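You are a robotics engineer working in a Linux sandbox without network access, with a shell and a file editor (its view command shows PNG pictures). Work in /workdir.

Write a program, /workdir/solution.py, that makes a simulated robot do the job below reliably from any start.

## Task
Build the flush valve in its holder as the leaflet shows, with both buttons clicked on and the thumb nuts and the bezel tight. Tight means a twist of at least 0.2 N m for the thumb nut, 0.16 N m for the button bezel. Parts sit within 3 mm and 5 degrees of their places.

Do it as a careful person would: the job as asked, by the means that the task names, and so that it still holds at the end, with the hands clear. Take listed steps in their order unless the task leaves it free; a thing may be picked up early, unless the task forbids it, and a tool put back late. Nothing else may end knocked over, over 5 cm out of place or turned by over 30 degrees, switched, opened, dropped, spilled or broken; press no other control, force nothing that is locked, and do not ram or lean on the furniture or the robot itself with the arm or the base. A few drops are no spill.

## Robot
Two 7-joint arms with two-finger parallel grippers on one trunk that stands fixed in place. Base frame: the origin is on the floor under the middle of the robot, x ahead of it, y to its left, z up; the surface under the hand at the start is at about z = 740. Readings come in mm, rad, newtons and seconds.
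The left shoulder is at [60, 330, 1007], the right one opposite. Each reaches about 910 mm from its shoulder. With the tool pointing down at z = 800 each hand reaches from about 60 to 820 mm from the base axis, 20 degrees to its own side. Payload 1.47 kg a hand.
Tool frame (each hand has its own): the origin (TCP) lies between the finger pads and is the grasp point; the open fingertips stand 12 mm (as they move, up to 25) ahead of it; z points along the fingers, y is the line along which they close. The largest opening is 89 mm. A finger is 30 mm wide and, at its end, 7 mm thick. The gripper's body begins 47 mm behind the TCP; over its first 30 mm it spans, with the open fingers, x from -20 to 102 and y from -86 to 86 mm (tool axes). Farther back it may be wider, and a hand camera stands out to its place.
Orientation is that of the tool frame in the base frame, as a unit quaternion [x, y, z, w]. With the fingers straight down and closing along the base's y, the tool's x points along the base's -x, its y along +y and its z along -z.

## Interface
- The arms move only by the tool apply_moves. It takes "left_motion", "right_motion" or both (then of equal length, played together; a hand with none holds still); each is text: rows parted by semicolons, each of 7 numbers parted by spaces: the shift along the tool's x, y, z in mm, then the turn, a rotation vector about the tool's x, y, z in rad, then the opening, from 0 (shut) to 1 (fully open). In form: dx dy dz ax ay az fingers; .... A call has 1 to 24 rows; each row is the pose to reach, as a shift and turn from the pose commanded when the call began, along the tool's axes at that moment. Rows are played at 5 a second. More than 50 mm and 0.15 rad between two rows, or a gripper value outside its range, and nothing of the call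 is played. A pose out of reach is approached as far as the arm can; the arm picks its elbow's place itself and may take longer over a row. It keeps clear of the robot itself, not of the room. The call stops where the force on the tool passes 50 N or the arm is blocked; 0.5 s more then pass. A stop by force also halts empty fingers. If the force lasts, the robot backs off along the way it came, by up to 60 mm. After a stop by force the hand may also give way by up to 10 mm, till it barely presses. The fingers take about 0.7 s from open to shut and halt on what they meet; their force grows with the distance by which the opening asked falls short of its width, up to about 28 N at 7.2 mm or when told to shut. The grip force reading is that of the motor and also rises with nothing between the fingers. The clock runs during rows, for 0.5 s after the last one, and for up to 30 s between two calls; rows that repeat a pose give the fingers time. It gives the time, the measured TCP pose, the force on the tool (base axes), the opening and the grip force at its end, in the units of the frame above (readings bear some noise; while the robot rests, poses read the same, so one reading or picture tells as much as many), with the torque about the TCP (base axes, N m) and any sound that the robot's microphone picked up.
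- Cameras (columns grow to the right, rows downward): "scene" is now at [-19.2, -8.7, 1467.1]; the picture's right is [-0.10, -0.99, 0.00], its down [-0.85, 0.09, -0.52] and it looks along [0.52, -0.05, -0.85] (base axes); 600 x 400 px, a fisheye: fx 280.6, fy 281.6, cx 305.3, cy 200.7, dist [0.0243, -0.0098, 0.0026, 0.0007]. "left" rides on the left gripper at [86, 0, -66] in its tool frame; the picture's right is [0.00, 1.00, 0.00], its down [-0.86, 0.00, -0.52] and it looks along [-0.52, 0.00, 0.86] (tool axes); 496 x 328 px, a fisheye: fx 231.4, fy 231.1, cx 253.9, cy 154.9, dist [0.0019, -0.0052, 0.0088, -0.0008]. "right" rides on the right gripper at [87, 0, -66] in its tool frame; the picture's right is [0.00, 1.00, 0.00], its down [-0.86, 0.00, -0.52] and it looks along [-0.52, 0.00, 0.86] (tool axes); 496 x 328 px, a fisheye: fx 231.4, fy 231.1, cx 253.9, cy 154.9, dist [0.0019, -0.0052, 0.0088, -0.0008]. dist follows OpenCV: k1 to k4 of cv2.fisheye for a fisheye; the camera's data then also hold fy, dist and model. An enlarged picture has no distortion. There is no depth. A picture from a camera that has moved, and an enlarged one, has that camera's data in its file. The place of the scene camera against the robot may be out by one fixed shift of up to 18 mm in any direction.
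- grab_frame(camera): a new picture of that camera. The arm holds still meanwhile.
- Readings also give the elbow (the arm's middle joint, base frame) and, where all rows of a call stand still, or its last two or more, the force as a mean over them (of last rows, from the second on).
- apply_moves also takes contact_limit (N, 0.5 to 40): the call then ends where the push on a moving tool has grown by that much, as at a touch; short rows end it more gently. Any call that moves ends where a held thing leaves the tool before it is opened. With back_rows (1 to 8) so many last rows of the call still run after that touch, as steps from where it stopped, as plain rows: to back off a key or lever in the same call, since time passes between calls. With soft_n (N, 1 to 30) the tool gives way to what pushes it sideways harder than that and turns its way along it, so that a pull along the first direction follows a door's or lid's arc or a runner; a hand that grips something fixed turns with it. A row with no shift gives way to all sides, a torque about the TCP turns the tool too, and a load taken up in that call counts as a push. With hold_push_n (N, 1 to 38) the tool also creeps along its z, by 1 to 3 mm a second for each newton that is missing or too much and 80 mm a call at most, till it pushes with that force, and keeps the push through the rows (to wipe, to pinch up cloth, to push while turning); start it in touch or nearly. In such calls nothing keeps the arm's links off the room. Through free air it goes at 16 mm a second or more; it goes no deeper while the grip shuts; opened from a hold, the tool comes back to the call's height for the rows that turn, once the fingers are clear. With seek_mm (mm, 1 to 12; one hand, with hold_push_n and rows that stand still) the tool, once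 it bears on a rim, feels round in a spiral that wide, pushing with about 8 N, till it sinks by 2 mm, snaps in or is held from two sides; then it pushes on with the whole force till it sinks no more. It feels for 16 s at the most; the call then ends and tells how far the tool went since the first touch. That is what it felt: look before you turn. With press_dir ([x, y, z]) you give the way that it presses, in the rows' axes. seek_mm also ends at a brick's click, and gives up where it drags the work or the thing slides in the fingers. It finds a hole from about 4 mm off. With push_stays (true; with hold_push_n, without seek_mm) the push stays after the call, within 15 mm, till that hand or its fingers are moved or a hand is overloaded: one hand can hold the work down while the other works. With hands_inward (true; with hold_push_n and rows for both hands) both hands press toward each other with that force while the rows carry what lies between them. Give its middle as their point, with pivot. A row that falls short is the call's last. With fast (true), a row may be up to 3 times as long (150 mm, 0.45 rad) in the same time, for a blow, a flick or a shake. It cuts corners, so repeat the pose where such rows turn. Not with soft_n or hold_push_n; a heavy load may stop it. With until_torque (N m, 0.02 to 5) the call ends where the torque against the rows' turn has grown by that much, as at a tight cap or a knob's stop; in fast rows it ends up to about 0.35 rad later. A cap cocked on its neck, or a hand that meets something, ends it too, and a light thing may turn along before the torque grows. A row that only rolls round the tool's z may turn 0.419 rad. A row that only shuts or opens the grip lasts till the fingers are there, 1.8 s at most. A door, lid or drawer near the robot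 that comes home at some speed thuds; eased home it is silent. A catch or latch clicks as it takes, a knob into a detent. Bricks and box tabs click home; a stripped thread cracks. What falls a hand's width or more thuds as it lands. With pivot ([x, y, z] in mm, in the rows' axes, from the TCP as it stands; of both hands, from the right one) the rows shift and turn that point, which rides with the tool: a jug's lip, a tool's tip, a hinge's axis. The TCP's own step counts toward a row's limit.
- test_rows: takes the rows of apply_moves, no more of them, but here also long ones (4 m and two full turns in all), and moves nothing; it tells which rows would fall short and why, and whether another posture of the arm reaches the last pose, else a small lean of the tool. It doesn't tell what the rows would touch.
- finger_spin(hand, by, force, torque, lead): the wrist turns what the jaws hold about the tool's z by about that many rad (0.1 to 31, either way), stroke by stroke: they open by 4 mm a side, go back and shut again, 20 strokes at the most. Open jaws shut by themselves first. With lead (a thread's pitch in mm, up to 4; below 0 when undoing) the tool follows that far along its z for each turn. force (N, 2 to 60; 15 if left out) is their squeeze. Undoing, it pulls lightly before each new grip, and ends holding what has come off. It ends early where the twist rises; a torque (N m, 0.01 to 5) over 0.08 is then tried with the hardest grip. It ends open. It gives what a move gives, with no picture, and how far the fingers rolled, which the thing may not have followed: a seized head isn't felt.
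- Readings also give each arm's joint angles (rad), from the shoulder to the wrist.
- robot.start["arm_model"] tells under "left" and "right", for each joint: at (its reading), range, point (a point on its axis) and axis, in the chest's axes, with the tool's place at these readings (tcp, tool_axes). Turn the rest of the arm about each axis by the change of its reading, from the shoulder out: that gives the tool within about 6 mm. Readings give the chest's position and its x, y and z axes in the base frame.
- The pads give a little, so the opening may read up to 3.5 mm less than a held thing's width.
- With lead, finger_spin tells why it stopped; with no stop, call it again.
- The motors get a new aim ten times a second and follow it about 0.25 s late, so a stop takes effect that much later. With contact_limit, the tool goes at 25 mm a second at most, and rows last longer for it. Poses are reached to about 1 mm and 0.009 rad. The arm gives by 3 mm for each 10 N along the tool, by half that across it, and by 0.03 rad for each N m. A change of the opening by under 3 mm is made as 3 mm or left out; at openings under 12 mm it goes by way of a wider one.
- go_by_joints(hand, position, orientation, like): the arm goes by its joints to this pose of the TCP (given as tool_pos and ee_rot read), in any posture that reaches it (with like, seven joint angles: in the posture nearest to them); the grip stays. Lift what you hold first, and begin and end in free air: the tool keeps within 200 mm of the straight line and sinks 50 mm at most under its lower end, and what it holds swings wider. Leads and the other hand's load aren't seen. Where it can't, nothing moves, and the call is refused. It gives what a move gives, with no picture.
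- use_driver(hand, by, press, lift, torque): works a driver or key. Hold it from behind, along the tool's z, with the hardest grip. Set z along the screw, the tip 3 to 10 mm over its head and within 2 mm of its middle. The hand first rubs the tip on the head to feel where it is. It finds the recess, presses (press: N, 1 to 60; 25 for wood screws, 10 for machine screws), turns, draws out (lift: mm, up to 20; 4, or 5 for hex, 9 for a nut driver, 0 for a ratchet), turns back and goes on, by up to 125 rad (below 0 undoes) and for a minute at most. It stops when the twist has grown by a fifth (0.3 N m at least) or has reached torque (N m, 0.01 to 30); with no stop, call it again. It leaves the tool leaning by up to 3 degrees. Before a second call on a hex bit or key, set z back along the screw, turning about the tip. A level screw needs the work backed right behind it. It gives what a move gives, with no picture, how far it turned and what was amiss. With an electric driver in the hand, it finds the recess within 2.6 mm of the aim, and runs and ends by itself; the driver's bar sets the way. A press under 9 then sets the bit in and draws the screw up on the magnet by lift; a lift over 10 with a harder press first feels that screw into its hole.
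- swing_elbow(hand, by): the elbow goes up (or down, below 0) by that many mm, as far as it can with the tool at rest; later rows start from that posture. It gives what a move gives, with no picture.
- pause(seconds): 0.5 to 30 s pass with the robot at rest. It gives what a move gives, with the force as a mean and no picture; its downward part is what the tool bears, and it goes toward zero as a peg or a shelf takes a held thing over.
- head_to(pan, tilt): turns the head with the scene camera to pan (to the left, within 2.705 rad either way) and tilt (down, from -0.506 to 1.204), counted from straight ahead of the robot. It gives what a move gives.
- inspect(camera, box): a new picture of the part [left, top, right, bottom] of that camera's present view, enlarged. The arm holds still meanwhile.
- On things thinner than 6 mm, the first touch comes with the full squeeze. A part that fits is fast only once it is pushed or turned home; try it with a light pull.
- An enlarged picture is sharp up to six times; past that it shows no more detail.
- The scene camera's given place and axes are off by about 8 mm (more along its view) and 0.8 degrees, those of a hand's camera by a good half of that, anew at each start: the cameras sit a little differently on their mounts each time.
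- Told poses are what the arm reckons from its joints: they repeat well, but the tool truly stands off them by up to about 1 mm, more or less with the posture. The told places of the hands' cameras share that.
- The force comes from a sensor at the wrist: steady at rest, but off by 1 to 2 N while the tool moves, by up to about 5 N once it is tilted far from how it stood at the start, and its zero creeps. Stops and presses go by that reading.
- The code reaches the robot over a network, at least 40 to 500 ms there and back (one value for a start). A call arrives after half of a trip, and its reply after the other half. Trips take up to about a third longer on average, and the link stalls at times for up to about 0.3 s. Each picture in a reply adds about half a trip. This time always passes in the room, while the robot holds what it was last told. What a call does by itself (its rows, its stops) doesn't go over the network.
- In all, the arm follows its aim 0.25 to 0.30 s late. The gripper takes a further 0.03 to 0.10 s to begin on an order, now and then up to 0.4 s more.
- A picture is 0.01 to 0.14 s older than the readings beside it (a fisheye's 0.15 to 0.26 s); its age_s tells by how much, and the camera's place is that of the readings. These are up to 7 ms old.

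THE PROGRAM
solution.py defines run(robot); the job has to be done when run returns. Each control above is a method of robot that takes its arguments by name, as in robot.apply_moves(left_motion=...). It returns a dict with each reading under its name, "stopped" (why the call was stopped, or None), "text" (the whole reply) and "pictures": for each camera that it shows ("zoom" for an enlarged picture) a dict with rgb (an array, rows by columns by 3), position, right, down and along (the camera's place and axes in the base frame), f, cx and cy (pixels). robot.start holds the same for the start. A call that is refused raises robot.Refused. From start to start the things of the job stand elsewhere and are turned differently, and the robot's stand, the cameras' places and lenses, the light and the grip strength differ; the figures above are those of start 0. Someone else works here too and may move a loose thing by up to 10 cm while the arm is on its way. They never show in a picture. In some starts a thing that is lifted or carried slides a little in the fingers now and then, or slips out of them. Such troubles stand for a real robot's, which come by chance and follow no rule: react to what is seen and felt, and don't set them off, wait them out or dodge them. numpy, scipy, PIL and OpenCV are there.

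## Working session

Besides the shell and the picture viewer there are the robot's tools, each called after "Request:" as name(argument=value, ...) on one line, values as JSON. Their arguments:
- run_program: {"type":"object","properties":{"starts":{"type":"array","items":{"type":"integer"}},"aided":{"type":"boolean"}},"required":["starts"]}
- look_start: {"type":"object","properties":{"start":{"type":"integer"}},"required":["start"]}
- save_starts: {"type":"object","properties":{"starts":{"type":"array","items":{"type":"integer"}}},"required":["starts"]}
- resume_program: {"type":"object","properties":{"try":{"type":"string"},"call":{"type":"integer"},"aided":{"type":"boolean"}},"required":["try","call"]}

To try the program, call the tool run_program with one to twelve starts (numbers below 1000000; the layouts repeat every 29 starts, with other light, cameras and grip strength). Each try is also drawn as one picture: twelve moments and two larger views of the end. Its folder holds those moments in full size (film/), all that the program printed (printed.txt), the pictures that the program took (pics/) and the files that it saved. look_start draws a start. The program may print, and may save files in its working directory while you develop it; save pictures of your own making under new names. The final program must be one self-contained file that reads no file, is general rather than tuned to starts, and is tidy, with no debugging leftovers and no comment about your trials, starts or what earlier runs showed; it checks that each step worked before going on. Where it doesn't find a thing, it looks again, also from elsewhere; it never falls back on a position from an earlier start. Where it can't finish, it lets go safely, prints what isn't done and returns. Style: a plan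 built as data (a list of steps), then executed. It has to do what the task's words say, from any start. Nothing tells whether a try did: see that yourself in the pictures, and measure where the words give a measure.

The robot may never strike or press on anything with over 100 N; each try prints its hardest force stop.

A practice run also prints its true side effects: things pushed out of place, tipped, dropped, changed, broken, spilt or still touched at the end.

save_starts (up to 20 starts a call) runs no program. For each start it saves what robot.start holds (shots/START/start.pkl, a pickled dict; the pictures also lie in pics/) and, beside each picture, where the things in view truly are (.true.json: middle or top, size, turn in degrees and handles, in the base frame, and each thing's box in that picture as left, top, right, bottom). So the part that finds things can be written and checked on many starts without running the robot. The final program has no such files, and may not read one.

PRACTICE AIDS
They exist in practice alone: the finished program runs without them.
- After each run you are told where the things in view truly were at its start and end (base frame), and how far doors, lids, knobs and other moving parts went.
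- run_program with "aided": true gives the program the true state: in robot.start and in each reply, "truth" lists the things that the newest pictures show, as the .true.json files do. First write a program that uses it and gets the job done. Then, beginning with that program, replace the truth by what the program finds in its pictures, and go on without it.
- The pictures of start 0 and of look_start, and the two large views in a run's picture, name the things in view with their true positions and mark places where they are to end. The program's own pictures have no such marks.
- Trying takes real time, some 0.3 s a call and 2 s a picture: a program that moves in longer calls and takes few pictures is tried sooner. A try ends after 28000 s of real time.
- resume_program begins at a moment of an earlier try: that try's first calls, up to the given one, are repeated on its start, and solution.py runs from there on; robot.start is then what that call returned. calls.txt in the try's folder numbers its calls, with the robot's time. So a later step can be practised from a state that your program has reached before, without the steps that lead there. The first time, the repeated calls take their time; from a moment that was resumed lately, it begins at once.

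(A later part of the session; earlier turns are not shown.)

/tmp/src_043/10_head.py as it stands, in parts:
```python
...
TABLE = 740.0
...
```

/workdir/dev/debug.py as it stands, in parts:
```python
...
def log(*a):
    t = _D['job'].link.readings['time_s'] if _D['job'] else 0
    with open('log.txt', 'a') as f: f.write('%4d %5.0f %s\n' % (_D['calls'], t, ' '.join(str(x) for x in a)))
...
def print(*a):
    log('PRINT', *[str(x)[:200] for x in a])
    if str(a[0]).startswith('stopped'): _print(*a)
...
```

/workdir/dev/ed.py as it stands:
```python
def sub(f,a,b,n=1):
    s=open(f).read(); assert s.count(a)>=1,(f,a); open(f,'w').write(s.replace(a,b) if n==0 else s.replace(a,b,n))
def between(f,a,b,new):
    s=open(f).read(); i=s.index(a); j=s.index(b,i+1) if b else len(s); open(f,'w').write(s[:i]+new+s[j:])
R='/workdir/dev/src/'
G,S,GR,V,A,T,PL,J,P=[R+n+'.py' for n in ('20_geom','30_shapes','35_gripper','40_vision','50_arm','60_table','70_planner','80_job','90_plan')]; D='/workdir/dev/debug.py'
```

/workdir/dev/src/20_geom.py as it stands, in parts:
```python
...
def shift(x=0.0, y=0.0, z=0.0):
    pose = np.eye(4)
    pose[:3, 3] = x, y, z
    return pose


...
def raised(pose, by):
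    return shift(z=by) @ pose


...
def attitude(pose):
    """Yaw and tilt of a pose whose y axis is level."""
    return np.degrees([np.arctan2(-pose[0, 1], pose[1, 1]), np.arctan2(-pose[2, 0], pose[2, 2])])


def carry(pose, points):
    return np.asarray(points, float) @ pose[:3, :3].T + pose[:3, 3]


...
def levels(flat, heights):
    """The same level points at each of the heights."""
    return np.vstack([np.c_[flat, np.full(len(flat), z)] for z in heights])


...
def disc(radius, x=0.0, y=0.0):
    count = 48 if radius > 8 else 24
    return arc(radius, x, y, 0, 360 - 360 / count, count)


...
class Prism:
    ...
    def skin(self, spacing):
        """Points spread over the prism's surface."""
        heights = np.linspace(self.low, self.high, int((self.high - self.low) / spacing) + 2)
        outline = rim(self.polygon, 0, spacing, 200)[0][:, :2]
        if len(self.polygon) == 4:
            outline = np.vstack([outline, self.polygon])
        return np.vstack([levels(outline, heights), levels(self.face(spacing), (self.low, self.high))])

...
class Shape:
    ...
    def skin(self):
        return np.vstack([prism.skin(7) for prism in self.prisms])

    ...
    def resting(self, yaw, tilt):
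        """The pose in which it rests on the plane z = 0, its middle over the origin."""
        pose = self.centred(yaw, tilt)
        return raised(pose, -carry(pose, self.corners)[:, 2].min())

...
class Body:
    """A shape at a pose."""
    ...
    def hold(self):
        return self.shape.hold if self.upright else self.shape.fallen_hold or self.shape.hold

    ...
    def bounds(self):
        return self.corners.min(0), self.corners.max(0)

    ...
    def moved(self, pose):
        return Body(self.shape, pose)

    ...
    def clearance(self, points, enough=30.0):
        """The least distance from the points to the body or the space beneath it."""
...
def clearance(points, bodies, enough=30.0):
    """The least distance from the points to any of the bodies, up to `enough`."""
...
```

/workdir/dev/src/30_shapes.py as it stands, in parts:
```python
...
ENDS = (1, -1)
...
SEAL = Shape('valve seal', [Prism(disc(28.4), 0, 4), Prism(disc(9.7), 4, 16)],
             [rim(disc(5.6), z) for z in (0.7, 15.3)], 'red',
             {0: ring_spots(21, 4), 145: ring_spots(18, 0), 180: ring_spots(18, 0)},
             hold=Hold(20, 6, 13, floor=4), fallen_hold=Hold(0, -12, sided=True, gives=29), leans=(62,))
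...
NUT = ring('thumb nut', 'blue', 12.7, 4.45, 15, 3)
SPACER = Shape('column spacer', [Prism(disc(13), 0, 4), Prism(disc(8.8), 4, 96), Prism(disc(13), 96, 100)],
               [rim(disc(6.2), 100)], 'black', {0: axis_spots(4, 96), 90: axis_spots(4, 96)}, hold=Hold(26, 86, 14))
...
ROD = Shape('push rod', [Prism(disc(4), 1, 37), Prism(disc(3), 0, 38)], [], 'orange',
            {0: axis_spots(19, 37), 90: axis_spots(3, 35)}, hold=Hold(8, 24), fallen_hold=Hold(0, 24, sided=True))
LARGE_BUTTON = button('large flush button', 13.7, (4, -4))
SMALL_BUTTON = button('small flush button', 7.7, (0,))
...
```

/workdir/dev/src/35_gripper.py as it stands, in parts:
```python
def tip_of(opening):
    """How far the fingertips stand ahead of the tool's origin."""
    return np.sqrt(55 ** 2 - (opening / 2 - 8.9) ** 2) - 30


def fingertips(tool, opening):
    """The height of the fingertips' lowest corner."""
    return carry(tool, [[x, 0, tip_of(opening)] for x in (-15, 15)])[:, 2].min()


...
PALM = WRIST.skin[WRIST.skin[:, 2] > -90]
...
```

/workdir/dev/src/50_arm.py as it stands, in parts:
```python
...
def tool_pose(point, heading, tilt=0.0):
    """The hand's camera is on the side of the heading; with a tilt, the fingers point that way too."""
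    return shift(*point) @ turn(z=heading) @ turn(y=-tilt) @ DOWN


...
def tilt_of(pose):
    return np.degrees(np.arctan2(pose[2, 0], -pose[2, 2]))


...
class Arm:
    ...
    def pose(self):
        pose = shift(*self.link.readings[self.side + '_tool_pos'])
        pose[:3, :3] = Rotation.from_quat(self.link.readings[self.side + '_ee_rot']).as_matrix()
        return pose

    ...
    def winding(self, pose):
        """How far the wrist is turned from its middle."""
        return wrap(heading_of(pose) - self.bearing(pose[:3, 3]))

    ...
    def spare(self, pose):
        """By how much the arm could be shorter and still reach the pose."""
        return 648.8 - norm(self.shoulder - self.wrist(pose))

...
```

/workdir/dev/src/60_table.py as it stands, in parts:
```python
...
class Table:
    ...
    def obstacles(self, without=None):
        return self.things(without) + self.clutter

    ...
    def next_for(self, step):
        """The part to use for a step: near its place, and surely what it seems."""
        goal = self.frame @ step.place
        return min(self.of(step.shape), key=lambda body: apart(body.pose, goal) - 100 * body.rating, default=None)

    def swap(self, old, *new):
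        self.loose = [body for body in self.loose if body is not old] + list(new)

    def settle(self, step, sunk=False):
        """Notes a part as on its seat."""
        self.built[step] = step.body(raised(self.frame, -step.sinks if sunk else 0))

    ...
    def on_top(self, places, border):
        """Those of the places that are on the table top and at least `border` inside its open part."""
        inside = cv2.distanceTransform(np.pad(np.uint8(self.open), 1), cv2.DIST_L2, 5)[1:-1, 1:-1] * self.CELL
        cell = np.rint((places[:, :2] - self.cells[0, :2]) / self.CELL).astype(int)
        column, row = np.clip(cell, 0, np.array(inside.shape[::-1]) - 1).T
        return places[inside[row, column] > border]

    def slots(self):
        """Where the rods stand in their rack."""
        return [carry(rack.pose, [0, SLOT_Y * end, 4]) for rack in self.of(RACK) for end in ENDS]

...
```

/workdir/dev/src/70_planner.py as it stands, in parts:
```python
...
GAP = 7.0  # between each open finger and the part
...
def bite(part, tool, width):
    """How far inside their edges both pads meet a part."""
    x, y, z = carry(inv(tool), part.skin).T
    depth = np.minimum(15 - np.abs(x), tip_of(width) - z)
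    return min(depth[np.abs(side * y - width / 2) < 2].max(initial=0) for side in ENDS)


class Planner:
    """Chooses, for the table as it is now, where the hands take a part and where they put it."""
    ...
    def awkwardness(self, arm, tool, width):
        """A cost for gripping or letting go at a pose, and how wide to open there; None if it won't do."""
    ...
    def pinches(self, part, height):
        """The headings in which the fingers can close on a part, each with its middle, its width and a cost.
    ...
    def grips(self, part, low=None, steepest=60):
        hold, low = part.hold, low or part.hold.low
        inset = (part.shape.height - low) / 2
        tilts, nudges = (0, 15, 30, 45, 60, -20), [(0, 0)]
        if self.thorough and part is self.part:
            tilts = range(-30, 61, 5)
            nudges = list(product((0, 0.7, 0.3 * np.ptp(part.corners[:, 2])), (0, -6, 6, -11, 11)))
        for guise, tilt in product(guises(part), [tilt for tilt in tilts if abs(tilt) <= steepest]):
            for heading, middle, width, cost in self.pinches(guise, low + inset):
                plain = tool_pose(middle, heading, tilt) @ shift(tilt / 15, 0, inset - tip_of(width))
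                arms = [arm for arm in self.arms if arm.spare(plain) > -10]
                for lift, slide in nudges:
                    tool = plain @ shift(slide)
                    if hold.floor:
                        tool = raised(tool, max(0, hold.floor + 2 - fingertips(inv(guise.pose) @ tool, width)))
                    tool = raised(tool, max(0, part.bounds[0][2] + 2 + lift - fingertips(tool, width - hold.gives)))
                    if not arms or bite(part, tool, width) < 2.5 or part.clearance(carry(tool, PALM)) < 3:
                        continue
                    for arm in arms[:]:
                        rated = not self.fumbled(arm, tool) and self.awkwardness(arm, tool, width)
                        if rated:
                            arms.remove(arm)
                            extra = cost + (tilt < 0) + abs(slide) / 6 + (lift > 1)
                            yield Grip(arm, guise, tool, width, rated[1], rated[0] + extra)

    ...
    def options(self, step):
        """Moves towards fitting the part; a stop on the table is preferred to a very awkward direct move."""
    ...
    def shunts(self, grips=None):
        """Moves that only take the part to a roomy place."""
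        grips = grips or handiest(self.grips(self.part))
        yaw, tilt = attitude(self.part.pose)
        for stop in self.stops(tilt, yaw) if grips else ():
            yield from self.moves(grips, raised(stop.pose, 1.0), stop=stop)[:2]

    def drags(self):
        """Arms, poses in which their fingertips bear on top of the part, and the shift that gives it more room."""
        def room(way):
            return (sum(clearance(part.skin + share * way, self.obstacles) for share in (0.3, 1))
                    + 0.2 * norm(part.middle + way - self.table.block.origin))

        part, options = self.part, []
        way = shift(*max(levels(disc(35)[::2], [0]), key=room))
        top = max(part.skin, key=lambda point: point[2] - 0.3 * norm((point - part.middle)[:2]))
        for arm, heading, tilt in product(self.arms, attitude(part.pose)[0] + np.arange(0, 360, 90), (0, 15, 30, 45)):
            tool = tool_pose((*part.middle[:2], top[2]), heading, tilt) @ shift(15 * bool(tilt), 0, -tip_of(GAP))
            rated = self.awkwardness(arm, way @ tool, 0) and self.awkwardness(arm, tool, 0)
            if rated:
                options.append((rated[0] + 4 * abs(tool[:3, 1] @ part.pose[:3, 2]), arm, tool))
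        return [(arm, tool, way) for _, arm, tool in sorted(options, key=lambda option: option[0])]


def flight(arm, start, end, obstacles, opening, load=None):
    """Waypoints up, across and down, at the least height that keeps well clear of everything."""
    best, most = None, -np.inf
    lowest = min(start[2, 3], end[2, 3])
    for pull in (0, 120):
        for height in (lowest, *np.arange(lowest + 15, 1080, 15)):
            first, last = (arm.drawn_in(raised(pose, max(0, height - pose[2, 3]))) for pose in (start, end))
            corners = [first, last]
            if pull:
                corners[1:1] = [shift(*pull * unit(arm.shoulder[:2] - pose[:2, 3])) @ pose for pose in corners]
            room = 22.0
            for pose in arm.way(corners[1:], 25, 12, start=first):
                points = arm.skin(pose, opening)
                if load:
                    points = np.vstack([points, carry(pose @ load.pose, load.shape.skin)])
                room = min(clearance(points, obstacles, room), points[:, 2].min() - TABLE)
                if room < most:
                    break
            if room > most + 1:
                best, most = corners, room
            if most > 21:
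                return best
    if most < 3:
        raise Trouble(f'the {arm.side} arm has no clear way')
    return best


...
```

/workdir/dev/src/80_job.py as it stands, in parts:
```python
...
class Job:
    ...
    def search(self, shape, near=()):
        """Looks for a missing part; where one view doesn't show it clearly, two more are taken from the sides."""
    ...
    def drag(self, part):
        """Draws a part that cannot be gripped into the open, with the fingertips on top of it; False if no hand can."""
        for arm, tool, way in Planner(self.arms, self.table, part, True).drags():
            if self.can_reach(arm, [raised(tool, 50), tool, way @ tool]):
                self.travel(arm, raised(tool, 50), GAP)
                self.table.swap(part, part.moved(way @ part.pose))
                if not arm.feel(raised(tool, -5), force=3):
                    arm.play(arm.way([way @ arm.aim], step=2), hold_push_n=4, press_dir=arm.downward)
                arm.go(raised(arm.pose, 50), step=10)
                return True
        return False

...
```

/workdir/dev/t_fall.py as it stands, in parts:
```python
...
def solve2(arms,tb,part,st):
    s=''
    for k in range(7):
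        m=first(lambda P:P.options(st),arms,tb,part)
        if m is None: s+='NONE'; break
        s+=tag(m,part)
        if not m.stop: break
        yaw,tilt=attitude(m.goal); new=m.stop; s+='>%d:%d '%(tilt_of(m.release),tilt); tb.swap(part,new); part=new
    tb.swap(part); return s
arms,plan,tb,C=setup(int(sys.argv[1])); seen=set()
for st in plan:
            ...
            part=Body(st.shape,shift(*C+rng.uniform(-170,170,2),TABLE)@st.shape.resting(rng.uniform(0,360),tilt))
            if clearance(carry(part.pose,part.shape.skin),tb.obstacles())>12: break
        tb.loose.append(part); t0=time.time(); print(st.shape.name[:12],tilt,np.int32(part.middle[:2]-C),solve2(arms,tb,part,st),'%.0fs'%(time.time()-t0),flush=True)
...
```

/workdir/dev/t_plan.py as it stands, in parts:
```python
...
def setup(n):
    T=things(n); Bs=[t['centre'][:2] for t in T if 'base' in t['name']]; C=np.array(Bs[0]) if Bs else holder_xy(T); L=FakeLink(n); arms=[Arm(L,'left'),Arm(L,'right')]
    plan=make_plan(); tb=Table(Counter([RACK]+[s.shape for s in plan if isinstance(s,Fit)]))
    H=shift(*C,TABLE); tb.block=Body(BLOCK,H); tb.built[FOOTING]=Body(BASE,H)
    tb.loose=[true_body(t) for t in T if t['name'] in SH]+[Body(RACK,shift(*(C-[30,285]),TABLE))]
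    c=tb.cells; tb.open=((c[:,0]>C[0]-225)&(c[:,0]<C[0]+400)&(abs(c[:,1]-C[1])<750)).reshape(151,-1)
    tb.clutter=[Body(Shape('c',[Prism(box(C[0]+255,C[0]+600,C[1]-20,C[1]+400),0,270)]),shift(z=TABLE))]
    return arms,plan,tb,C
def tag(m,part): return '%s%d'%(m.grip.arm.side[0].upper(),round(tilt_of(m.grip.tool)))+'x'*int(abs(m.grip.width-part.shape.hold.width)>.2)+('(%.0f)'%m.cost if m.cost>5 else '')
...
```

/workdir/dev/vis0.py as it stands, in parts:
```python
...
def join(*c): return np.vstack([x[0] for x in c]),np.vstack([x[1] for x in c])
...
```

```bash
cd /workdir; grep -H "DROP" runs/04[13]*/log.txt | grep -i "button" | sed 's#runs/##; s#/log.txt##'; python3 - <<'E'
import glob,re,numpy as np
from scipy.spatial.transform import Rotation as R
for f in sorted(glob.glob('/workdir/runs/04*/log.txt')):
    L=open(f).read().split('\n')
    for i,l in enumerate(L):
        m=re.search(r'  refresh (\w+ flush button) .*rot\[(.*?)\]',l)
        if m:
            M=R.from_rotvec([float(x) for x in m.group(2).split()],degrees=True).as_matrix()
            if M[2,0]>0.8:
                print(f); print('\n'.join(x[:170] for x in L[i:i+14] if 'test_rows' not in x))
E
```

```text
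041_start4:1068  1382 DROP button -74,-446,58 -> -48,-441,12 t0
043_start11:1629  2751 DROP button -157,82,175 -> -78,114,12 t0
043_start12: 751  1211 DROP button -102,-41,180 -> 119,34,-728 t90
043_start12:1004  1599 DROP button -134,-246,83 -> -88,-225,9 t90
043_start15: 516   955 DROP button 52,-133,170 -> 71,-188,12 t0
043_start4: 762  1146 DROP button 0,-7,232 -> -175,83,12 t90
/workdir/runs/040_start12/log.txt
 712  1324   refresh small flush button [482.4 -51.2 747.7] rot[ -7.8 -89.8  -7.8] r0.78 truth [471.0, -48.0, 749.0] y-10.0 t90 z740.0
 714  1325   spot small flush button [482.2 -51.3 747.7] rot[ -7.4 -89.8  -7.4] r0.96
 715  1325   choose right [451.3 -46.2 766.9] h-9 t60.0 w41/55 -> [435.   17.  772.4] h90 t-30.0 cost 10.9 STOP 0.4s
 715  1325 TAKE R60>
 719  1330   spot small flush button [482.2 -50.5 747.7] rot[ -7.4 -89.8  -7.4] r1.00
 723  1335   spot small flush button [482.3 -50.3 747.7] rot[ -7.3 -89.8  -7.3] r1.00
 730  1347   held small flush button [435.6  -3.1 811.6] rot[-0.4  0.4 90.6] r0.95 d [-0.7  0.5  0.7 -0.5 -0.6 -0.7] truth [436.0, -1.0, 824.0] y-90.0 t0 z812.0
 735  1356   choose right [434.9  -1.6 781. ] h-0 t0.0 w17/31 -> [594.9  12.2 958.5] h0 t0.0 cost 3.6 FINAL 0.2s
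 738  1362   refresh small flush button [434.7  -1.4 740. ] rot[-0.  -0.  88.5] r0.89 truth [435.0, -1.0, 752.0] y-91.0 t0 z740.0
 740  1364   spot small flush button [434.5  -1.9 740. ] rot[-0.  -0.  89.2] r0.93
 747  1375   choose left [434.5  -1.2 781. ] h-1 t0.0 w17/31 -> [594.9  12.2 958.5] h0 t-0.0 cost 3.6 FINAL 6.4s
 747  1375 TAKE L0
 751  1381   spot small flush button [434.6  -1.6 740. ] rot[-0.  -0.  88.1] r0.90
/workdir/runs/041_start4/log.txt
 940  1219   refresh large flush button [ 639.  -172.9  753.7] rot[-59.2 -75.2 -59.2] r0.83 truth [636.0, -161.0, 752.0] y103.0 t90 z740.0
 942  1221   spot large flush button [ 638.5 -173.3  753.7] rot[-59.2 -75.2 -59.2] r0.96
 943  1221   choose right [ 635.7 -161.6  766.9] h14 t0.0 w24/38 -> [ 436.1 -181.4  767.9] h90 t-0.0 cost 0.8 STOP 1.6s
 943  1221 TAKE R0>
 947  1226   spot large flush button [ 638.2 -173.   753.7] rot[-59.  -75.2 -59. ] r0.93
 951  1231   spot large flush button [ 638.1 -173.4  753.7] rot[-58.8 -75.4 -58.8] r1.00
 958  1240   held large flush button [ 448.7 -181.5  824.8] rot[  0.1 -88.4   0.4] r0.98 d [-0.1  0.5  0.6  1.1 -0.1 -0.3] truth [436.0, -180.0, 823.0] y16.0 t90 z812.0
 965  1253   choose left [ 417.1 -181.8  766.8] h-0 t60.0 w42/56 -> [442.7 -67.8 772.3] h-60 t-30.0 cost 10.7 STOP 3.7s
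 969  1259   refresh large flush button [ 449.3 -179.   753.7] rot[  1.6 -90.    1.6] r0.78 truth [436.0, -180.0, 752.0] y-180.0 t90 z740.0
 971  1260   spot large flush button [ 449.1 -179.1  753.7] rot[  0.9 -90.    0.9] r0.88
 972  1260   choose left [ 417.8 -179.7  766.8] h1 t60.0 w42/56 -> [442.7 -67.8 772.3] h-60 t-30.0 cost 10.7 STOP 0.5s
 972  1260 TAKE L60>
 976  1266   spot large flush button [ 448.1 -180.4  753.7] rot[ -0. -90.  -0.] r0.91
/workdir/runs/041_start4/log.txt
 969  1259   refresh large flush button [ 449.3 -179.   753.7] rot[  1.6 -90.    1.6] r0.78 truth [436.0, -180.0, 752.0] y-180.0 t90 z740.0
 971  1260   spot large flush button [ 449.1 -179.1  753.7] rot[  0.9 -90.    0.9] r0.88
 972  1260   choose left [ 417.8 -179.7  766.8] h1 t60.0 w42/56 -> [442.7 -67.8 772.3] h-60 t-30.0 cost 10.7 STOP 0.5s
 972  1260 TAKE L60>
 976  1266   spot large flush button [ 448.1 -180.4  753.7] rot[ -0. -90.  -0.] r0.91
 980  1271   spot large flush button [ 447.8 -180.2  753.7] rot[  0.3 -90.    0.3] r0.97
 987  1281   held large flush button [436.3 -57.2 811.4] rot[ -0.5   0.  -59.5] r0.98 d [ 0.5  0.1 -0.5 -0.5  0.3 -0.2] truth [434.0, -55.0, 824.0] y-60.0 t1 z811.0
 994  1294   choose right [434.7 -54.2 776.9] h30 t0.0 w23/37 -> [596.2  41.7 953.4] h0 t0.0 cost 3.7 FINAL 3.1s
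 997  1299   refresh large flush button [435.5 -56.1 740. ] rot[  0.   -0.  -59.1] r0.80 truth [434.0, -54.0, 752.0] y-60.0 t0 z740.0
 999  1300   spot large flush button [435.4 -56.4 740. ] rot[  0.   -0.  -59.4] r0.96
1000  1300   choose right [434.2 -54.4 776.9] h31 t0.0 w23/37 -> [596.2  41.7 953.4] h0 t-0.0 cost 3.8 FINAL 0.3s
1000  1300 TAKE R0
1004  1304   spot large flush button [435.1 -56.6 740. ] rot[  0.   -0.  -59.7] r0.95
/workdir/runs/043_start12/log.txt
 862  1405   refresh large flush button [735.8 204.8 895. ] rot[ 63.9 -72.6  63.9] r0.67 truth [716.0, 29.0, 12.0] y-178.0 t90 z-2.0
 864  1407   spot large flush button [737.4 179.8 890.3] rot[-61.5  73.9  61.5] r0.57
 864  1407 PRINT no move large flush button
 865  1407   choose left [657.  245.8 775. ] h-60 t0.0 w53/67 -> [435.2  -2.1 776. ] h-60 t0.0 cost 2.1 STOP 1.0s
 866  1407   choose left [657.  245.8 775. ] h-60 t0.0 w53/67 -> [435.2  -2.1 776. ] h-60 t0.0 cost 2.1 STOP 0.8s
 870  1415   refresh large float [656.  245.1 740. ] rot[ 0. -0.  0.] r0.98 truth [655.0, 246.0, 753.0] y114.0 t0 z740.0
 871  1415   choose left [656.  245.1 775. ] h-60 t0.0 w53/67 -> [435.2  -2.1 776. ] h-60 t0.0 cost 1.8 STOP 0.9s
 871  1415 TAKE L0>
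 876  1422   spot None
 876  1422 PRINT put the large button on its rod: the large float does not lie as it seemed to
 877  1425 PRINT no move large flush button
 882  1430   refresh large flush button [744.9 203.2 890.3] rot[ 76.7  64.2 -76.7] r0.69 truth [716.0, 29.0, 12.0] y-178.0 t90 z-2.0
 884  1433   spot large flush button [746.4 178.1 890.3] rot[-61.6  73.9  61.6] r0.48
 884  1433 PRINT no move large flush button
/workdir/runs/043_start12/log.txt
 889  1438   refresh large flush button [752.  176.9 895. ] rot[-75.6 -65.  -75.6] r0.71 truth [716.0, 29.0, 12.0] y-178.0 t90 z-2.0
 891  1440   spot large flush button [759.5 175.5 895. ] rot[-75.1 -65.4 -75.1] r0.60
 891  1440 PRINT no move large flush button
 892  1440   choose left [771.9  30.3 841.2] h-30 t30.0 w28/42 -> [431.2   1.9 842.2] h-45 t30.0 cost 4.0 STOP 0.6s
 893  1440   choose left [771.9  30.3 841.2] h-30 t30.0 w28/42 -> [431.2   1.9 842.2] h-45 t30.0 cost 4.0 STOP 0.4s
 897  1448   refresh overflow tube [776.7  28.5 739.4] rot[ 0. -0.  0.] r0.90 truth [776.0, 29.0, 789.0] y-155.0 t0 z740.0
 898  1448   choose left [771.8  31.4 841.2] h-30 t30.0 w28/42 -> [431.2   1.9 842.2] h-45 t30.0 cost 4.0 STOP 0.5s
 898  1448 TAKE L30>
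 902  1453   spot overflow tube [776.2  28.6 739.4] rot[ 0. -0.  0.] r0.97
 906  1458   spot overflow tube [776.1  28.5 739.4] rot[ 0. -0.  0.] r0.98
 914  1471   held overflow tube [435.3  -1.9 810.6] rot[  0.3  -0.2 -14.9] r0.93 d [ 0.4 -0.6 -0.6  0.4  0.2  0. ] truth [435.0, -2.0, 859.0] y-170.0 t0 z810.0
 918  1481 PRINT no move large flush button
 922  1485   refresh large flush button [762.9 199.8 890.3] rot[ 78.7  62.7 -78.7] r0.47 truth [716.0, 29.0, 12.0] y-178.0 t90 z-2.0
 924  1487   spot large flush button [762.2 199.4 890.3] rot[ 78.2  63.1 -78.2] r0.39
/workdir/runs/043_start12/log.txt
1022  1618   refresh small flush button [ 501.5 -241.1  747.7] rot[-90.8 -52.3 -90.8] r0.89 truth [507.0, -231.0, 749.0] y-122.0 t90 z740.0
1024  1620   spot small flush button [ 501.1 -241.   747.7] rot[-90.9 -52.3 -90.9] r0.97
1025  1620   choose right [ 507.2 -230.6  766.9] h-30 t0.0 w24/38 -> [ 435.2 -252.1  767.9] h90 t0.0 cost 1.4 STOP 0.6s
1025  1620 TAKE R0>
1029  1625   spot small flush button [ 500.6 -240.8  747.7] rot[-90.8 -52.3 -90.8] r0.91
1033  1629   spot small flush button [ 500.9 -241.2  747.7] rot[-90.6 -52.5 -90.6] r1.00
1040  1641   held small flush button [ 447.6 -251.2  816.2] rot[ -1.5 -90.    2.5] r0.97 d [ 0.5  0.6  2.3  0.2 -2.6 -0.5] truth [435.0, -251.0, 817.0] y-85.0 t90 z808.0
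1047  1655   choose left [ 416.1 -252.7  766.9] h-0 t60.0 w41/55 -> [485.2 367.1 772.4] h90 t-30.0 cost 11.2 STOP 3.1s
1051  1661   refresh small flush button [ 446.7 -253.1  747.7] rot[ -0.3 -90.   -0.3] r0.81 truth [435.0, -252.0, 749.0] y-1.0 t90 z740.0
1053  1663   spot small flush button [ 446.5 -253.1  747.7] rot[ -0.9 -90.   -0.9] r0.96
1054  1663   choose left [ 415.1 -252.4  766.9] h-1 t60.0 w41/55 -> [485.2 367.1 772.4] h90 t-30.0 cost 11.2 STOP 0.4s
1054  1663 TAKE L60>
1058  1670   spot small flush button [ 446.5 -253.5  747.7] rot[ -1. -90.  -1.] r0.90
/workdir/runs/043_start12/log.txt
1051  1661   refresh small flush button [ 446.7 -253.1  747.7] rot[ -0.3 -90.   -0.3] r0.81 truth [435.0, -252.0, 749.0] y-1.0 t90 z740.0
1053  1663   spot small flush button [ 446.5 -253.1  747.7] rot[ -0.9 -90.   -0.9] r0.96
1054  1663   choose left [ 415.1 -252.4  766.9] h-1 t60.0 w41/55 -> [485.2 367.1 772.4] h90 t-30.0 cost 11.2 STOP 0.4s
1054  1663 TAKE L60>
1058  1670   spot small flush button [ 446.5 -253.5  747.7] rot[ -1. -90.  -1.] r0.90
1062  1674   spot small flush button [ 446.5 -253.8  747.7] rot[ -1. -90.  -1.] r0.95
1070  1689   held small flush button [485.1 347.5 809.7] rot[ 1.8 -1.5 89.7] r0.96 d [-1.3  0.  -0.3  0.   2.1  0.1] truth [485.0, 348.0, 821.0] y-91.0 t3 z808.0
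1075  1698   choose left [485.1 348.9 781. ] h-0 t0.0 w17/31 -> [595.   12.5 958.5] h0 t0.0 cost 1.3 FINAL 0.2s
1078  1704   refresh small flush button [485.6 348.5 740. ] rot[-0.  -0.  88.2] r0.84 truth [485.0, 349.0, 752.0] y-90.0 t0 z740.0
1080  1706   spot small flush button [485.3 348.2 740. ] rot[-0.  -0.  88.9] r0.86
1081  1706   choose left [485.3 348.8 781. ] h-1 t0.0 w17/31 -> [595.   12.5 958.5] h0 t-0.0 cost 1.3 FINAL 0.3s
1081  1706 TAKE L0
1085  1710   spot small flush button [485.4 348.4 740. ] rot[-0. -0. 89.] r0.87
1089  1714   spot small flush button [485.2 348.3 740. ] rot[-0. -0. 89.] r0.94
```

```bash
cd /workdir; cat > /tmp/c.py <<'E'
exec(open('/workdir/dev/st.py').read())
def bite2(part,tool,width,tol=2.5):
    sk=carry(part.pose,np.vstack([p.skin(1.5) for p in part.shape.prisms]))
    x, y, z = carry(inv(tool), sk).T
    depth = np.minimum(15 - np.abs(x), tip_of(width) - z)
    return min(depth[np.abs(side * y - width / 2) < tol].max(initial=-9) for side in ENDS)
P=Planner.__new__(Planner); P.thorough=False
for sh,t in ((SMALL_BUTTON,-90),(LARGE_BUTTON,-90),(SMALL_BUTTON,90),(ROD,90),(NUT,90),(SEAL,145),(SEAL,180),(SPACER,90),(NUT,0),(SEAL,0)):
    part=Body(sh,shift(z=TABLE)@sh.resting(0,t)); hold=part.hold; inset=(sh.height-hold.low)/2
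    for heading,middle,width,cost in list(P.pinches(part,hold.low+inset))[:4 if hold.sided else 2]:
        row=[]
        for tilt in (-30,-20,0,15,30,45,60):
            tool=tool_pose(middle, heading, tilt) @ shift(tilt / 15, 0, inset - tip_of(width))
            if hold.floor: tool = raised(tool, max(0, hold.floor + 2 - fingertips(inv(part.pose) @ tool, width)))
            tool = raised(tool, max(0, part.bounds[0][2] + 2 - fingertips(tool, width - hold.gives)))
            row.append('%5.1f/%5.1f'%(bite(part,tool,width),bite2(part,tool,width)))
        print(sh.name[:12].ljust(12),'%4d h%4d w%3d'%(t,heading,width),*row)
E
python /tmp/c.py
```

```text
small flush   -90 h  90 w 24   9.5/ 10.1  10.7/ 11.0  12.9/ 14.3  10.5/ 11.6  10.0/ 10.2   9.5/  9.8   9.9/ 10.2
small flush   -90 h 270 w 24  10.0/ 10.2  10.4/ 11.1  12.9/ 14.3  11.5/ 11.7   9.5/ 10.1   8.8/  9.7   8.8/ 10.1
small flush   -90 h   0 w 41   0.0/  2.8   0.0/  3.0   0.5/  4.1   0.0/  2.5   0.0/  2.5   0.0/  2.7   0.0/  2.9
small flush   -90 h 180 w 41   0.0/  2.5   0.0/  2.3   0.5/  4.1   0.1/  3.4   0.0/  2.8   0.0/  2.7   0.0/  2.7
large flush   -90 h  90 w 24  12.8/ 14.4  12.2/ 14.7  14.4/ 15.0  14.7/ 14.9  14.5/ 14.8  13.1/ 14.2  12.0/ 14.5
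large flush   -90 h 270 w 24  14.5/ 14.8  15.0/ 14.8  14.4/ 15.0  11.8/ 15.0  12.8/ 14.4  13.6/ 13.8  14.2/ 14.0
large flush   -90 h   0 w 41   3.4/  6.1   3.3/  6.8   5.2/  8.8   3.5/  6.9   3.4/  6.3   2.4/  6.0   2.3/  6.2
large flush   -90 h 180 w 41   3.4/  6.3   3.3/  6.6   5.2/  8.8   3.5/  7.1   3.4/  6.1   2.4/  5.9   2.3/  6.3
small flush    90 h  90 w 24   9.2/  9.2   8.6/  8.5   7.0/  7.0   7.5/  8.5   7.9/  9.1   8.2/  9.6   8.3/  9.6
small flush    90 h 270 w 24   7.9/  9.1   7.6/  8.5   7.0/  7.0   8.2/  8.3   9.2/  9.2   9.2/  9.4   9.4/  9.6
small flush    90 h   0 w 41   7.1/  9.2   6.6/  8.5   4.5/  7.0   6.1/  8.3   7.1/  8.9   6.7/  9.5   6.7/  9.9
small flush    90 h 180 w 41   7.1/  8.9   6.6/  8.8   4.5/  7.0   6.1/  8.5   7.1/  9.2   6.7/  9.5   6.7/  9.6
push rod       90 h  90 w 38   1.8/  1.8   2.3/  2.3   5.9/  5.9   2.9/  2.8   1.8/  1.8   2.9/  2.8   4.1/  3.9
push rod       90 h 270 w 38   1.8/  1.8   2.2/  2.2   5.9/  5.9   2.9/  2.9   1.8/  1.8   2.9/  2.8   4.1/  4.3
push rod       90 h   0 w  8   3.1/  3.6   2.8/  3.3   4.6/  5.2   3.0/  4.1   3.1/  3.4   1.5/  3.3   2.8/  3.6
push rod       90 h 180 w  8   3.1/  3.4   2.8/  3.7   4.6/  5.2   3.0/  3.5   3.1/  3.6   1.5/  3.4   2.8/  3.4
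thumb nut      90 h  90 w 15  14.5/ 14.9  13.7/ 14.9  12.7/ 14.8  14.9/ 14.8  13.8/ 14.9  12.9/ 14.5  13.1/ 14.8
thumb nut      90 h 270 w 15  13.8/ 14.9  14.6/ 14.9  12.7/ 14.8  13.1/ 14.7  14.5/ 14.9  14.4/ 14.8  12.7/ 14.7
thumb nut      90 h   0 w 25   8.5/ 12.3   9.5/ 12.9   9.4/ 13.3  10.1/ 13.4   9.0/ 12.1   8.9/ 11.8   9.6/ 12.4
thumb nut      90 h 180 w 25   9.0/ 12.1   9.8/ 13.2   9.4/ 13.3   9.9/ 13.5   8.5/ 12.3   8.2/ 11.6   8.8/ 12.3
valve seal    145 h   0 w 56  10.8/ 11.3  11.1/ 11.9  13.9/ 15.0  11.9/ 13.1  11.4/ 11.8  11.2/ 11.8  11.3/ 12.8
valve seal    145 h 180 w 56  11.4/ 11.8  11.4/ 12.6  13.9/ 15.0  11.6/ 12.5  10.8/ 11.3  10.1/ 10.6  11.7/ 11.9
valve seal    180 h  90 w 56   7.0/  7.9   7.8/  8.4  10.7/ 10.7   7.6/  8.6   6.2/  8.0   7.4/  8.1   7.8/  8.9
valve seal    180 h 270 w 56   6.2/  8.0   7.1/  8.4  10.7/ 10.7   8.1/  8.6   7.0/  7.9   6.1/  8.2   6.9/  8.8
valve seal    180 h   0 w 56   6.9/  8.0   7.7/  8.4  10.7/ 10.7   7.6/  8.6   6.1/  7.9   7.3/  8.2   7.8/  8.8
valve seal    180 h 180 w 56   6.1/  7.9   7.1/  8.4  10.7/ 10.7   8.1/  8.6   6.9/  8.0   6.1/  8.1   6.9/  8.9
column space   90 h   0 w 26   9.3/ 13.1  10.1/ 13.1   9.5/ 12.0   8.6/ 11.5   6.3/ 10.2   4.9/  8.1   4.6/  6.9
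column space   90 h 180 w 26   6.3/ 10.2   8.1/ 11.2   9.5/ 12.0  10.2/ 12.9   9.3/ 13.1   9.2/ 12.3   9.8/ 13.1
thumb nut       0 h   0 w 25   8.3/  9.1   9.4/  9.9  12.0/ 12.0  10.1/ 10.4   8.3/  9.4   7.9/  8.7   8.3/  9.1
thumb nut       0 h 180 w 25   8.3/  9.4   9.4/  9.9  12.0/ 12.0  10.1/ 10.5   8.3/  9.1   7.9/  8.9   8.3/  9.3
valve seal      0 h   0 w 20   5.2/  6.7   6.2/  7.3  10.0/ 10.0   7.0/  7.8   5.2/  6.7   4.9/  6.9   5.6/  7.0
valve seal      0 h 180 w 20   5.2/  6.7   6.2/  7.3  10.0/ 10.0   7.0/  7.8   5.2/  6.7   4.9/  6.9   5.6/  7.0
```

```bash
cd /workdir; cat > /tmp/e.py <<'E'
exec(open('/workdir/dev/ed.py').read())
sub(PL,'''                    if not arms or bite(part, tool, width) < 2.5 or part.clearance(carry(tool, PALM)) < 3:
''','''                    chancy = slide or lift or part.shape is ROD
                    if not arms or chancy and bite(part, tool, width) < 3.5 or part.clearance(carry(tool, PALM)) < 3:
''')
E
python /tmp/e.py; timeout 500 python dev/t_fall.py 3 > /tmp/a.txt 2>&1 & timeout 500 python dev/t_fall.py 9 > /tmp/b.txt 2>&1; wait; cat /tmp/a.txt; echo; cat /tmp/b.txt
```

```text
valve seal 145 [-140  -89] L-20x(13)>63:62 R0 0s
valve seal 180 [152 116] L0x(7)>35:145 L-20x(11)>63:62 R0 1s
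overflow tub 97.4 [ 169 -121] L-20(14)>62:15 L0 1s
large float 90 [ 129 -151] R45(10)>-14:29 R0 2s
float collar 90 [  13 -166] R-20(11)>40:29 R0 2s
small float 90 [126  22] L0(9)>59:29 L0 1s
column space 90 [-169  -54] R45(6)>-44:0 L0 1s
valve bridge 180 [-143  124] L0x>0:180 R60x(12)>-50:-70 L0 1s
thumb nut 90 [ 157 -123] R45(10)>-15:29 L0 1s
push rod 90 [133 -33] NONE 4s
large flush  90 [-165  105] R60(11)>-29:0 L0x 0s
large flush  180 [131 -97] L0x>0:180 L60(12)>-30:89 L0x>0:89 L60(12)>-30:0 L0(6) 6s
large flush  -90 [-112   39] R60(12)>-29:0 L0x 0s
small flush  90 [ 130 -124] L60(11)>-30:0 L0x 0s
small flush  180 [ 133 -101] L0x>0:180 L60(12)>-30:89 L0x>0:89 L60(11)>-30:0 L0x 6s
small flush  -90 [ 143 -106] L60(12)>-30:0 L0x 0s
button bezel 90 [-165  119] L-20(9)>40:29 L0 1s
button bezel 180 [-98 128] L60(11)>-30:89 R-20(10)>39:29 L0 1s

valve seal 145 [125 -72] R45x(14)>45:145 L15x(8)>14:145 L-20x(11)>63:62 L0 2s
valve seal 180 [ 96 -62] L15x(13)>-19:145 L15x(8)>14:145 L-20x(11)>63:62 L0 1s
overflow tub 97.4 [ 96 165] L30(5)>29:97 R-20(7)>62:15 L15 1s
large float 90 [130 140] L15x>15:89 L-20(9)>39:29 L0 1s
float collar 90 [ 18 143] L0x>0:89 L-20(9)>39:29 L0 1s
small float 90 [  99 -103] L30x(8)>29:89 L-20(9)>39:29 L0 1s
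column space 90 [-126  157] L60(9)>-30:0 L0 1s
valve bridge 180 [102 -95] R60x(15)>-50:70 L0 0s
thumb nut 90 [95 13] NONE 2s
push rod 90 [  75 -165] NONE 2s
large flush  90 [-151 -127] R0x>0:89 R60(11)>-29:0 L0x 3s
large flush  180 [  65 -156] R15x>14:180 R60(11)>-30:89 R60(11)>-29:0 L0x 3s
large flush  -90 [134 -57] NONE 1s
small flush  90 [117   0] L20x(11)>19:89 R60(11)>-29:0 R0x>0:0 L0x 4s
small flush  180 [-95  90] L0x>0:180 R60(11)>-30:89 R60(11)>-29:0 R0x>0:0 L0x 3s
small flush  -90 [-164 -103] L0x>0:-89 L60(11)>-29:0 L0x 1s
button bezel 90 [168  84] L30(10)>-29:29 L0 1s
button bezel 180 [ 162 -127] R60(13)>-30:89 L-20(9)>39:29 L0 3s
```

```bash
cd /workdir; cat > /tmp/e.py <<'E'
exec(open('/workdir/dev/ed.py').read())
sub(PL,"(0, -6, 6, -11, 11)))","sorted(range(-12, 13, 3), key=abs)))")
between(PL,"    def drags(","def flight(",'''    def drags(self):
        """Arms, poses in which their fingertips bear on top of the part, and shifts after which it can be gripped."""
        part, touches, shares = self.part, [], (0.1, 0.25, 0.5, 0.75, 1)
        top = max(part.skin, key=lambda point: point[2] - 0.3 * norm((point - part.middle)[:2]))[2]
        for arm, heading, tilt in product(self.arms, attitude(part.pose)[0] + np.arange(0, 360, 30), (0, 15, 30, 45)):
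            tool = tool_pose((*part.middle[:2], top), heading, tilt) @ shift(15 * bool(tilt), 0, -tip_of(GAP))
            rated = self.awkwardness(arm, tool, 0)
            if rated:
                touches.append((rated[0] + 4 * abs(tool[:3, 1] @ part.pose[:3, 2]), arm, tool))
        touches.sort(key=lambda touch: touch[0])
        tightest = min(clearance(part.skin, self.obstacles), 3) - 1
        for length in (35, 70, 120) if touches else ():
            ways = self.table.on_top(part.middle + levels(disc(length)[::4], [0]), 55) - part.middle
            rooms = [[clearance(part.skin + share * way, self.obstacles) for share in shares] for way in ways]
            for room, way in sorted(zip(rooms, ways), key=lambda option: -sum(option[0])):
                if min(room) > tightest and any(self.grips(part.moved(shift(*way) @ part.pose))):
                    yield from ((arm, tool, shift(*way)) for _, arm, tool in touches[:8]
                                if all(self.awkwardness(arm, shift(*share * way) @ tool, 0) for share in shares))


''')
sub(J,"in Planner(self.arms, self.table, part, True).drags():","in islice(Planner(self.arms, self.table, part, True).drags(), 12):")
sub('/workdir/dev/t_fall.py',"        if m is None: s+='NONE'; break","""        if m is None:
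            d=next(Planner(arms,tb,part,True).drags(),None)
            if d: s+='drag%s%d%s '%(d[0].side[0],tilt_of(d[1]),np.int32(d[2][:2,3])); new=part.moved(d[2]@part.pose); tb.swap(part,new); part=new; continue
            s+='NONE'; break""")
sub('/workdir/dev/t_fall.py',"            if clearance(carry(part.pose,part.shape.skin),tb.obstacles())>12: break","            c=clearance(part.skin,tb.obstacles())\n            if (0<c<3 and tb.block.clearance(part.skin)<3) if 'NEAR' in __import__('os').environ else c>12: break")
E
python /tmp/e.py; NEAR=1 timeout 500 python dev/t_fall.py 5 > /tmp/a.txt 2>&1 & timeout 500 python dev/t_fall.py 9 > /tmp/b.txt 2>&1; wait; cat /tmp/a.txt; echo; grep "rod\|drag\|NONE" /tmp/b.txt
```

```text
valve seal 145 [-88  82] dragr0[-35   0] L-20x(13)>63:62 R0 3s
valve seal 180 [  47 -133] L0x(7)>34:145 R0x>0:145 L-20x(14)>63:62 R0 2s
overflow tub 97.4 [-62 131] R-20(9)>62:15 L0 1s
large float 90 [ 70 109] L-10(13)>49:29 R0 5s
float collar 90 [ -14 -118] R0(15)>60:29 L0 9s
small float 90 [ 76 -14] L-5(16)>55:29 R0 7s
column space 90 [101 -37] L0>0:89 R45(6)>-45:0 L0 2s
valve bridge 180 [-134   35] R60x(13)>-50:-70 L0 1s
thumb nut 90 [-53 113] L0(14)>59:29 L0 8s
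push rod 90 [-62  99] NONE 4s
large flush  90 [ -58 -126] L0x>0:89 L60(12)>-30:0 L0(6) 3s
large flush  180 [ -47 -130] L-5x(7)>-5:180 L60(12)>-30:89 L0x>0:89 L60(12)>-30:0 L0(6) 17s
large flush  -90 [-79  36] L50x(15)>50:-89 R0x>0:-89 R60(11)>-29:0 L0x 8s
small flush  90 [-74 -11] R60(14)>-30:0 L0x 0s
small flush  180 [ 28 121] L50x(15)>50:180 L0x>0:180 L60(12)>-30:89 L0x>0:89 L60(11)>-30:0 L0x 17s
small flush  -90 [-79  13] R0x(10)>0:-89 R0x>0:-89 R60(12)>-29:0 L0x 6s
button bezel 90 [ 90 -41] L0x(6)>0:89 L0(9)>59:29 L0 6s
button bezel 180 [  66 -131] R60(11)>-30:89 L-20(9)>39:29 L0 2s

thumb nut 90 [95 13] dragl45[17 30] L15x(8)>14:89 R45(11)>-15:29 L0 5s
push rod 90 [  75 -165] dragl29[35  0] dragr45[30 17] dragr45[ 0 35] dragr45[-17  30] dragr45[  0 -35] dragl45[30 17] dragl45[-30 -17]  13s
```

```bash
cd /workdir; cat > /tmp/c.py <<'E'
import sys; sys.argv=['x','9']
exec(open('/workdir/dev/t_fall.py').read().split("arms,plan,tb,C=setup")[0])
arms,plan,tb,C=setup(9)
for st in plan[:15]:
    if isinstance(st,Fit): tb.swap(tb.next_for(st)); tb.settle(st)
for yaw in (0,30,60,90,120,150):
    part=Body(ROD,shift(*C+[75,-165],TABLE)@ROD.resting(yaw,90)); tb.loose.append(part)
    P=Planner(arms,tb,part,True); G=list(P.grips(part))
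    print(yaw,sorted({(g.arm.side[0],round(tilt_of(g.tool)),round(g.width)) for g in G}), [tag(m,part) for m in islice(P.options(plan[15]),2)],len(list(P.shunts())))
    tb.swap(part)
print(tb.slots(),P.spots)
E
python /tmp/c.py
```

```text
0 [('r', 15, 8)] [] 38
30 [('l', 25, 38), ('r', 15, 8)] [] 121
60 [('l', 20, 38), ('r', 15, 8)] [] 110
90 [('l', 25, 38), ('l', 30, 38), ('l', 35, 38), ('l', 40, 38), ('l', 45, 38), ('l', 50, 38), ('l', 55, 38), ('l', 60, 38), ('r', 20, 38), ('r', 25, 38), ('r', 30, 38), ('r', 35, 38), ('r', 40, 38), ('r', 45, 38), ('r', 50, 38), ('r', 55, 38), ('r', 60, 38)] [] 142
120 [('l', 40, 38), ('l', 45, 38), ('l', 50, 38), ('l', 55, 38), ('l', 60, 38), ('r', 15, 38), ('r', 20, 38), ('r', 25, 38), ('r', 30, 38), ('r', 35, 38), ('r', 40, 38), ('r', 45, 38), ('r', 50, 38), ('r', 55, 38), ('r', 60, 38)] [] 140
150 [('l', 15, 8), ('r', 20, 38), ('r', 25, 38), ('r', 30, 38), ('r', 35, 38), ('r', 40, 38), ('r', 45, 38), ('r', 50, 38), ('r', 55, 38), ('r', 60, 38)] [] 135
[array([ 665., -116.,  744.]), array([ 665., -164.,  744.])] [array([535.,  58., 740.]), array([560., -17., 740.]), array([535., 133., 740.]), array([535., 208., 740.]), array([535., 283., 740.]), array([760., -67., 740.])]
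```

```bash
cd /workdir; cat > /tmp/c.py <<'E'
import sys; sys.argv=['x','9']
exec(open('/workdir/dev/t_fall.py').read().split("arms,plan,tb,C=setup")[0])
arms,plan,tb,C=setup(9)
for st in plan[:15]:
    if isinstance(st,Fit): tb.swap(tb.next_for(st)); tb.settle(st)
print([(b.shape.name,b.origin) for b in tb.loose])
for yaw in (0,30,60,90,120,150):
    part=Body(ROD,shift(560,-17,TABLE)@ROD.resting(yaw,90)); tb.loose.append(part)
    P=Planner(arms,tb,part,True); G=list(P.grips(part))
    print(yaw,len(G), [tag(m,part) for m in islice(P.options(plan[15]),2)])
    tb.swap(part)
for a in arms:
  for t in (-30,-35,-40,-45):
    print(a.side,t,[(h,int(a.spare(raised(T,50))),int(a.winding(T)),bool(P.awkwardness(a,T,8))) for h in range(-180,180,30) for T in [tool_pose((665,-116,775),h,t)@shift(0,0,-20)] if abs(a.winding(T))<110])
E
python /tmp/c.py; SRC=/tmp/src_043 python /tmp/c.py | head -7 | tail -6; grep -h "choose.*w8.*STOP" runs/043_start9/log.txt | head -3
```

```text
[('small flush button', array([859.22, -80.29, 749.  ])), ('large flush button', array([ 569.35, -142.48,  740.  ])), ('button bezel', array([ 720., -286.,  740.])), ('rod rack', array([ 665., -140.,  740.]))]
0 136 []
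30 152 []
60 132 []
90 130 []
120 132 []
150 134 []
left -30 [(-120, -56, -82, False), (-90, -121, -52, False), (-60, -163, -23, False), (-30, -174, 6, False), (0, -149, 35, False), (30, -95, 65, False), (60, -25, 95, False)]
left -35 [(-120, -61, -82, False), (-90, -135, -52, False), (-60, -184, -23, False), (-30, -196, 6, False), (0, -167, 35, False), (30, -106, 65, False), (60, -26, 95, False)]
left -40 [(-120, -67, -82, False), (-90, -150, -52, False), (-60, -204, -23, False), (-30, -217, 6, False), (0, -185, 35, False), (30, -117, 65, False), (60, -28, 95, False)]
left -45 [(-120, -72, -82, False), (-90, -163, -52, False), (-60, -224, -23, False), (-30, -238, 6, False), (0, -203, 35, False), (30, -127, 65, False), (60, -29, 95, False)]
right -30 [(-90, 112, -108, False), (-60, 41, -78, True), (-30, -20, -48, False), (0, -58, -19, False), (30, -63, 10, False), (60, -34, 39, False), (90, 21, 69, True), (120, 91, 99, False)]
right -35 [(-90, 115, -108, False), (-60, 34, -78, True), (-30, -36, -48, False), (0, -79, -19, False), (30, -85, 10, False), (60, -52, 39, False), (90, 11, 69, True), (120, 91, 99, False)]
right -40 [(-90, 117, -108, False), (-60, 26, -78, True), (-30, -51, -48, False), (0, -100, -19, False), (30, -106, 10, False), (60, -70, 39, False), (90, 1, 69, False), (120, 90, 99, False)]
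right -45 [(-90, 119, -108, False), (-60, 19, -78, True), (-30, -66, -48, False), (0, -119, -19, False), (30, -127, 10, False), (60, -86, 39, False), (90, -8, 69, False), (120, 89, 99, False)]
0 730 ['R0x', 'L0x']
30 780 ['L0x', 'R0x']
60 724 ['L0x', 'R0x']
90 738 ['R0x', 'L0x']
120 784 ['R0x', 'R5x']
150 712 ['R0x', 'R5x']
 728  1671   choose right [513.5 120.3 767.4] h-30 t60.0 w8/22 -> [ 677.4 -136.4  789.4] h-60 t-30.0 cost 14.9 STOP 8.4s
 733  1678   choose right [513.8 120.2 767.4] h-30 t60.0 w8/22 -> [ 677.4 -136.4  789.4] h-60 t-30.0 cost 14.9 STOP 1.1s
 897  1974   choose right [681.8 -33.3 767.4] h81 t60.0 w8/22 -> [660.  -93.7 789.4] h105 t-30.0 cost 16.5 STOP 2.1s
```

```bash
cd /workdir; cat > /tmp/e.py <<'E'
exec(open('/workdir/dev/ed.py').read())
sub(PL,"chancy = slide or lift or part.shape is ROD","chancy = slide or lift or part.shape is ROD and width > 2 * ROD.hold.width")
E
python /tmp/e.py; python /tmp/c.py | head -7 | tail -6; for k in 1 2 3 4 5 6 7 8; do NEAR=1 timeout 100 python dev/t_fall.py $k rod; done > /tmp/a.txt 2>&1 & for k in 1 2 3 4 6 7 8 9 10 11; do NEAR=1 timeout 100 python dev/t_fall.py $k spacer; done > /tmp/b.txt 2>&1; wait; cat /tmp/a.txt /tmp/b.txt
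```

```text
0 180 ['R60(14)', 'R60(15)']
30 197 ['L0x', 'R0x']
60 182 ['R60(14)', 'R60(15)']
90 185 ['R0x', 'L0x']
120 201 ['R60(15)', 'R60(15)']
150 183 ['R60(15)', 'R60(15)']
push rod 90 [76 52] L0(6)>0:89 R60(12)>-30:0 L0 2s
push rod 90 [-73  -4] R60(16)>-30:0 R0 1s
push rod 90 [   5 -115] NONE 3s
push rod 90 [ 69 -61] NONE 3s
push rod 90 [ 67 -17] NONE 3s
push rod 90 [71 60] NONE 3s
push rod 90 [76 65] L0(7)>0:89 R60(14)>-30:0 R15(7) 2s
push rod 90 [-64 -65] NONE 4s
column space 90 [  4 153] L15(5)>15:89 L45(7)>-45:0 L0 2s
column space 90 [-81 -68] L45(8)>-45:0 R0 1s
column space 90 [-68  82] L60(13)>-30:0 L0 5s
column space 90 [ 102 -110] dragl15[30 17] L30>29:89 L60(7)>-30:0 L0 6s
column space 90 [-107   76] L45(6)>-44:0 R0 1s
column space 90 [  33 -149] dragr0[ 30 -17] R-20(13)>-19:89 L45(7)>-45:0 L0 6s
column space 90 [ 44 152] L0>0:89 R45(8)>-45:0 L0 2s
column space 90 [ 18 143] L0>0:89 L45(7)>-45:0 L0 1s
column space 90 [-108  -90] L60(7)>-29:0 R0 1s
column space 90 [107  16] L15>15:89 L45(7)>-45:0 L0 2s
```

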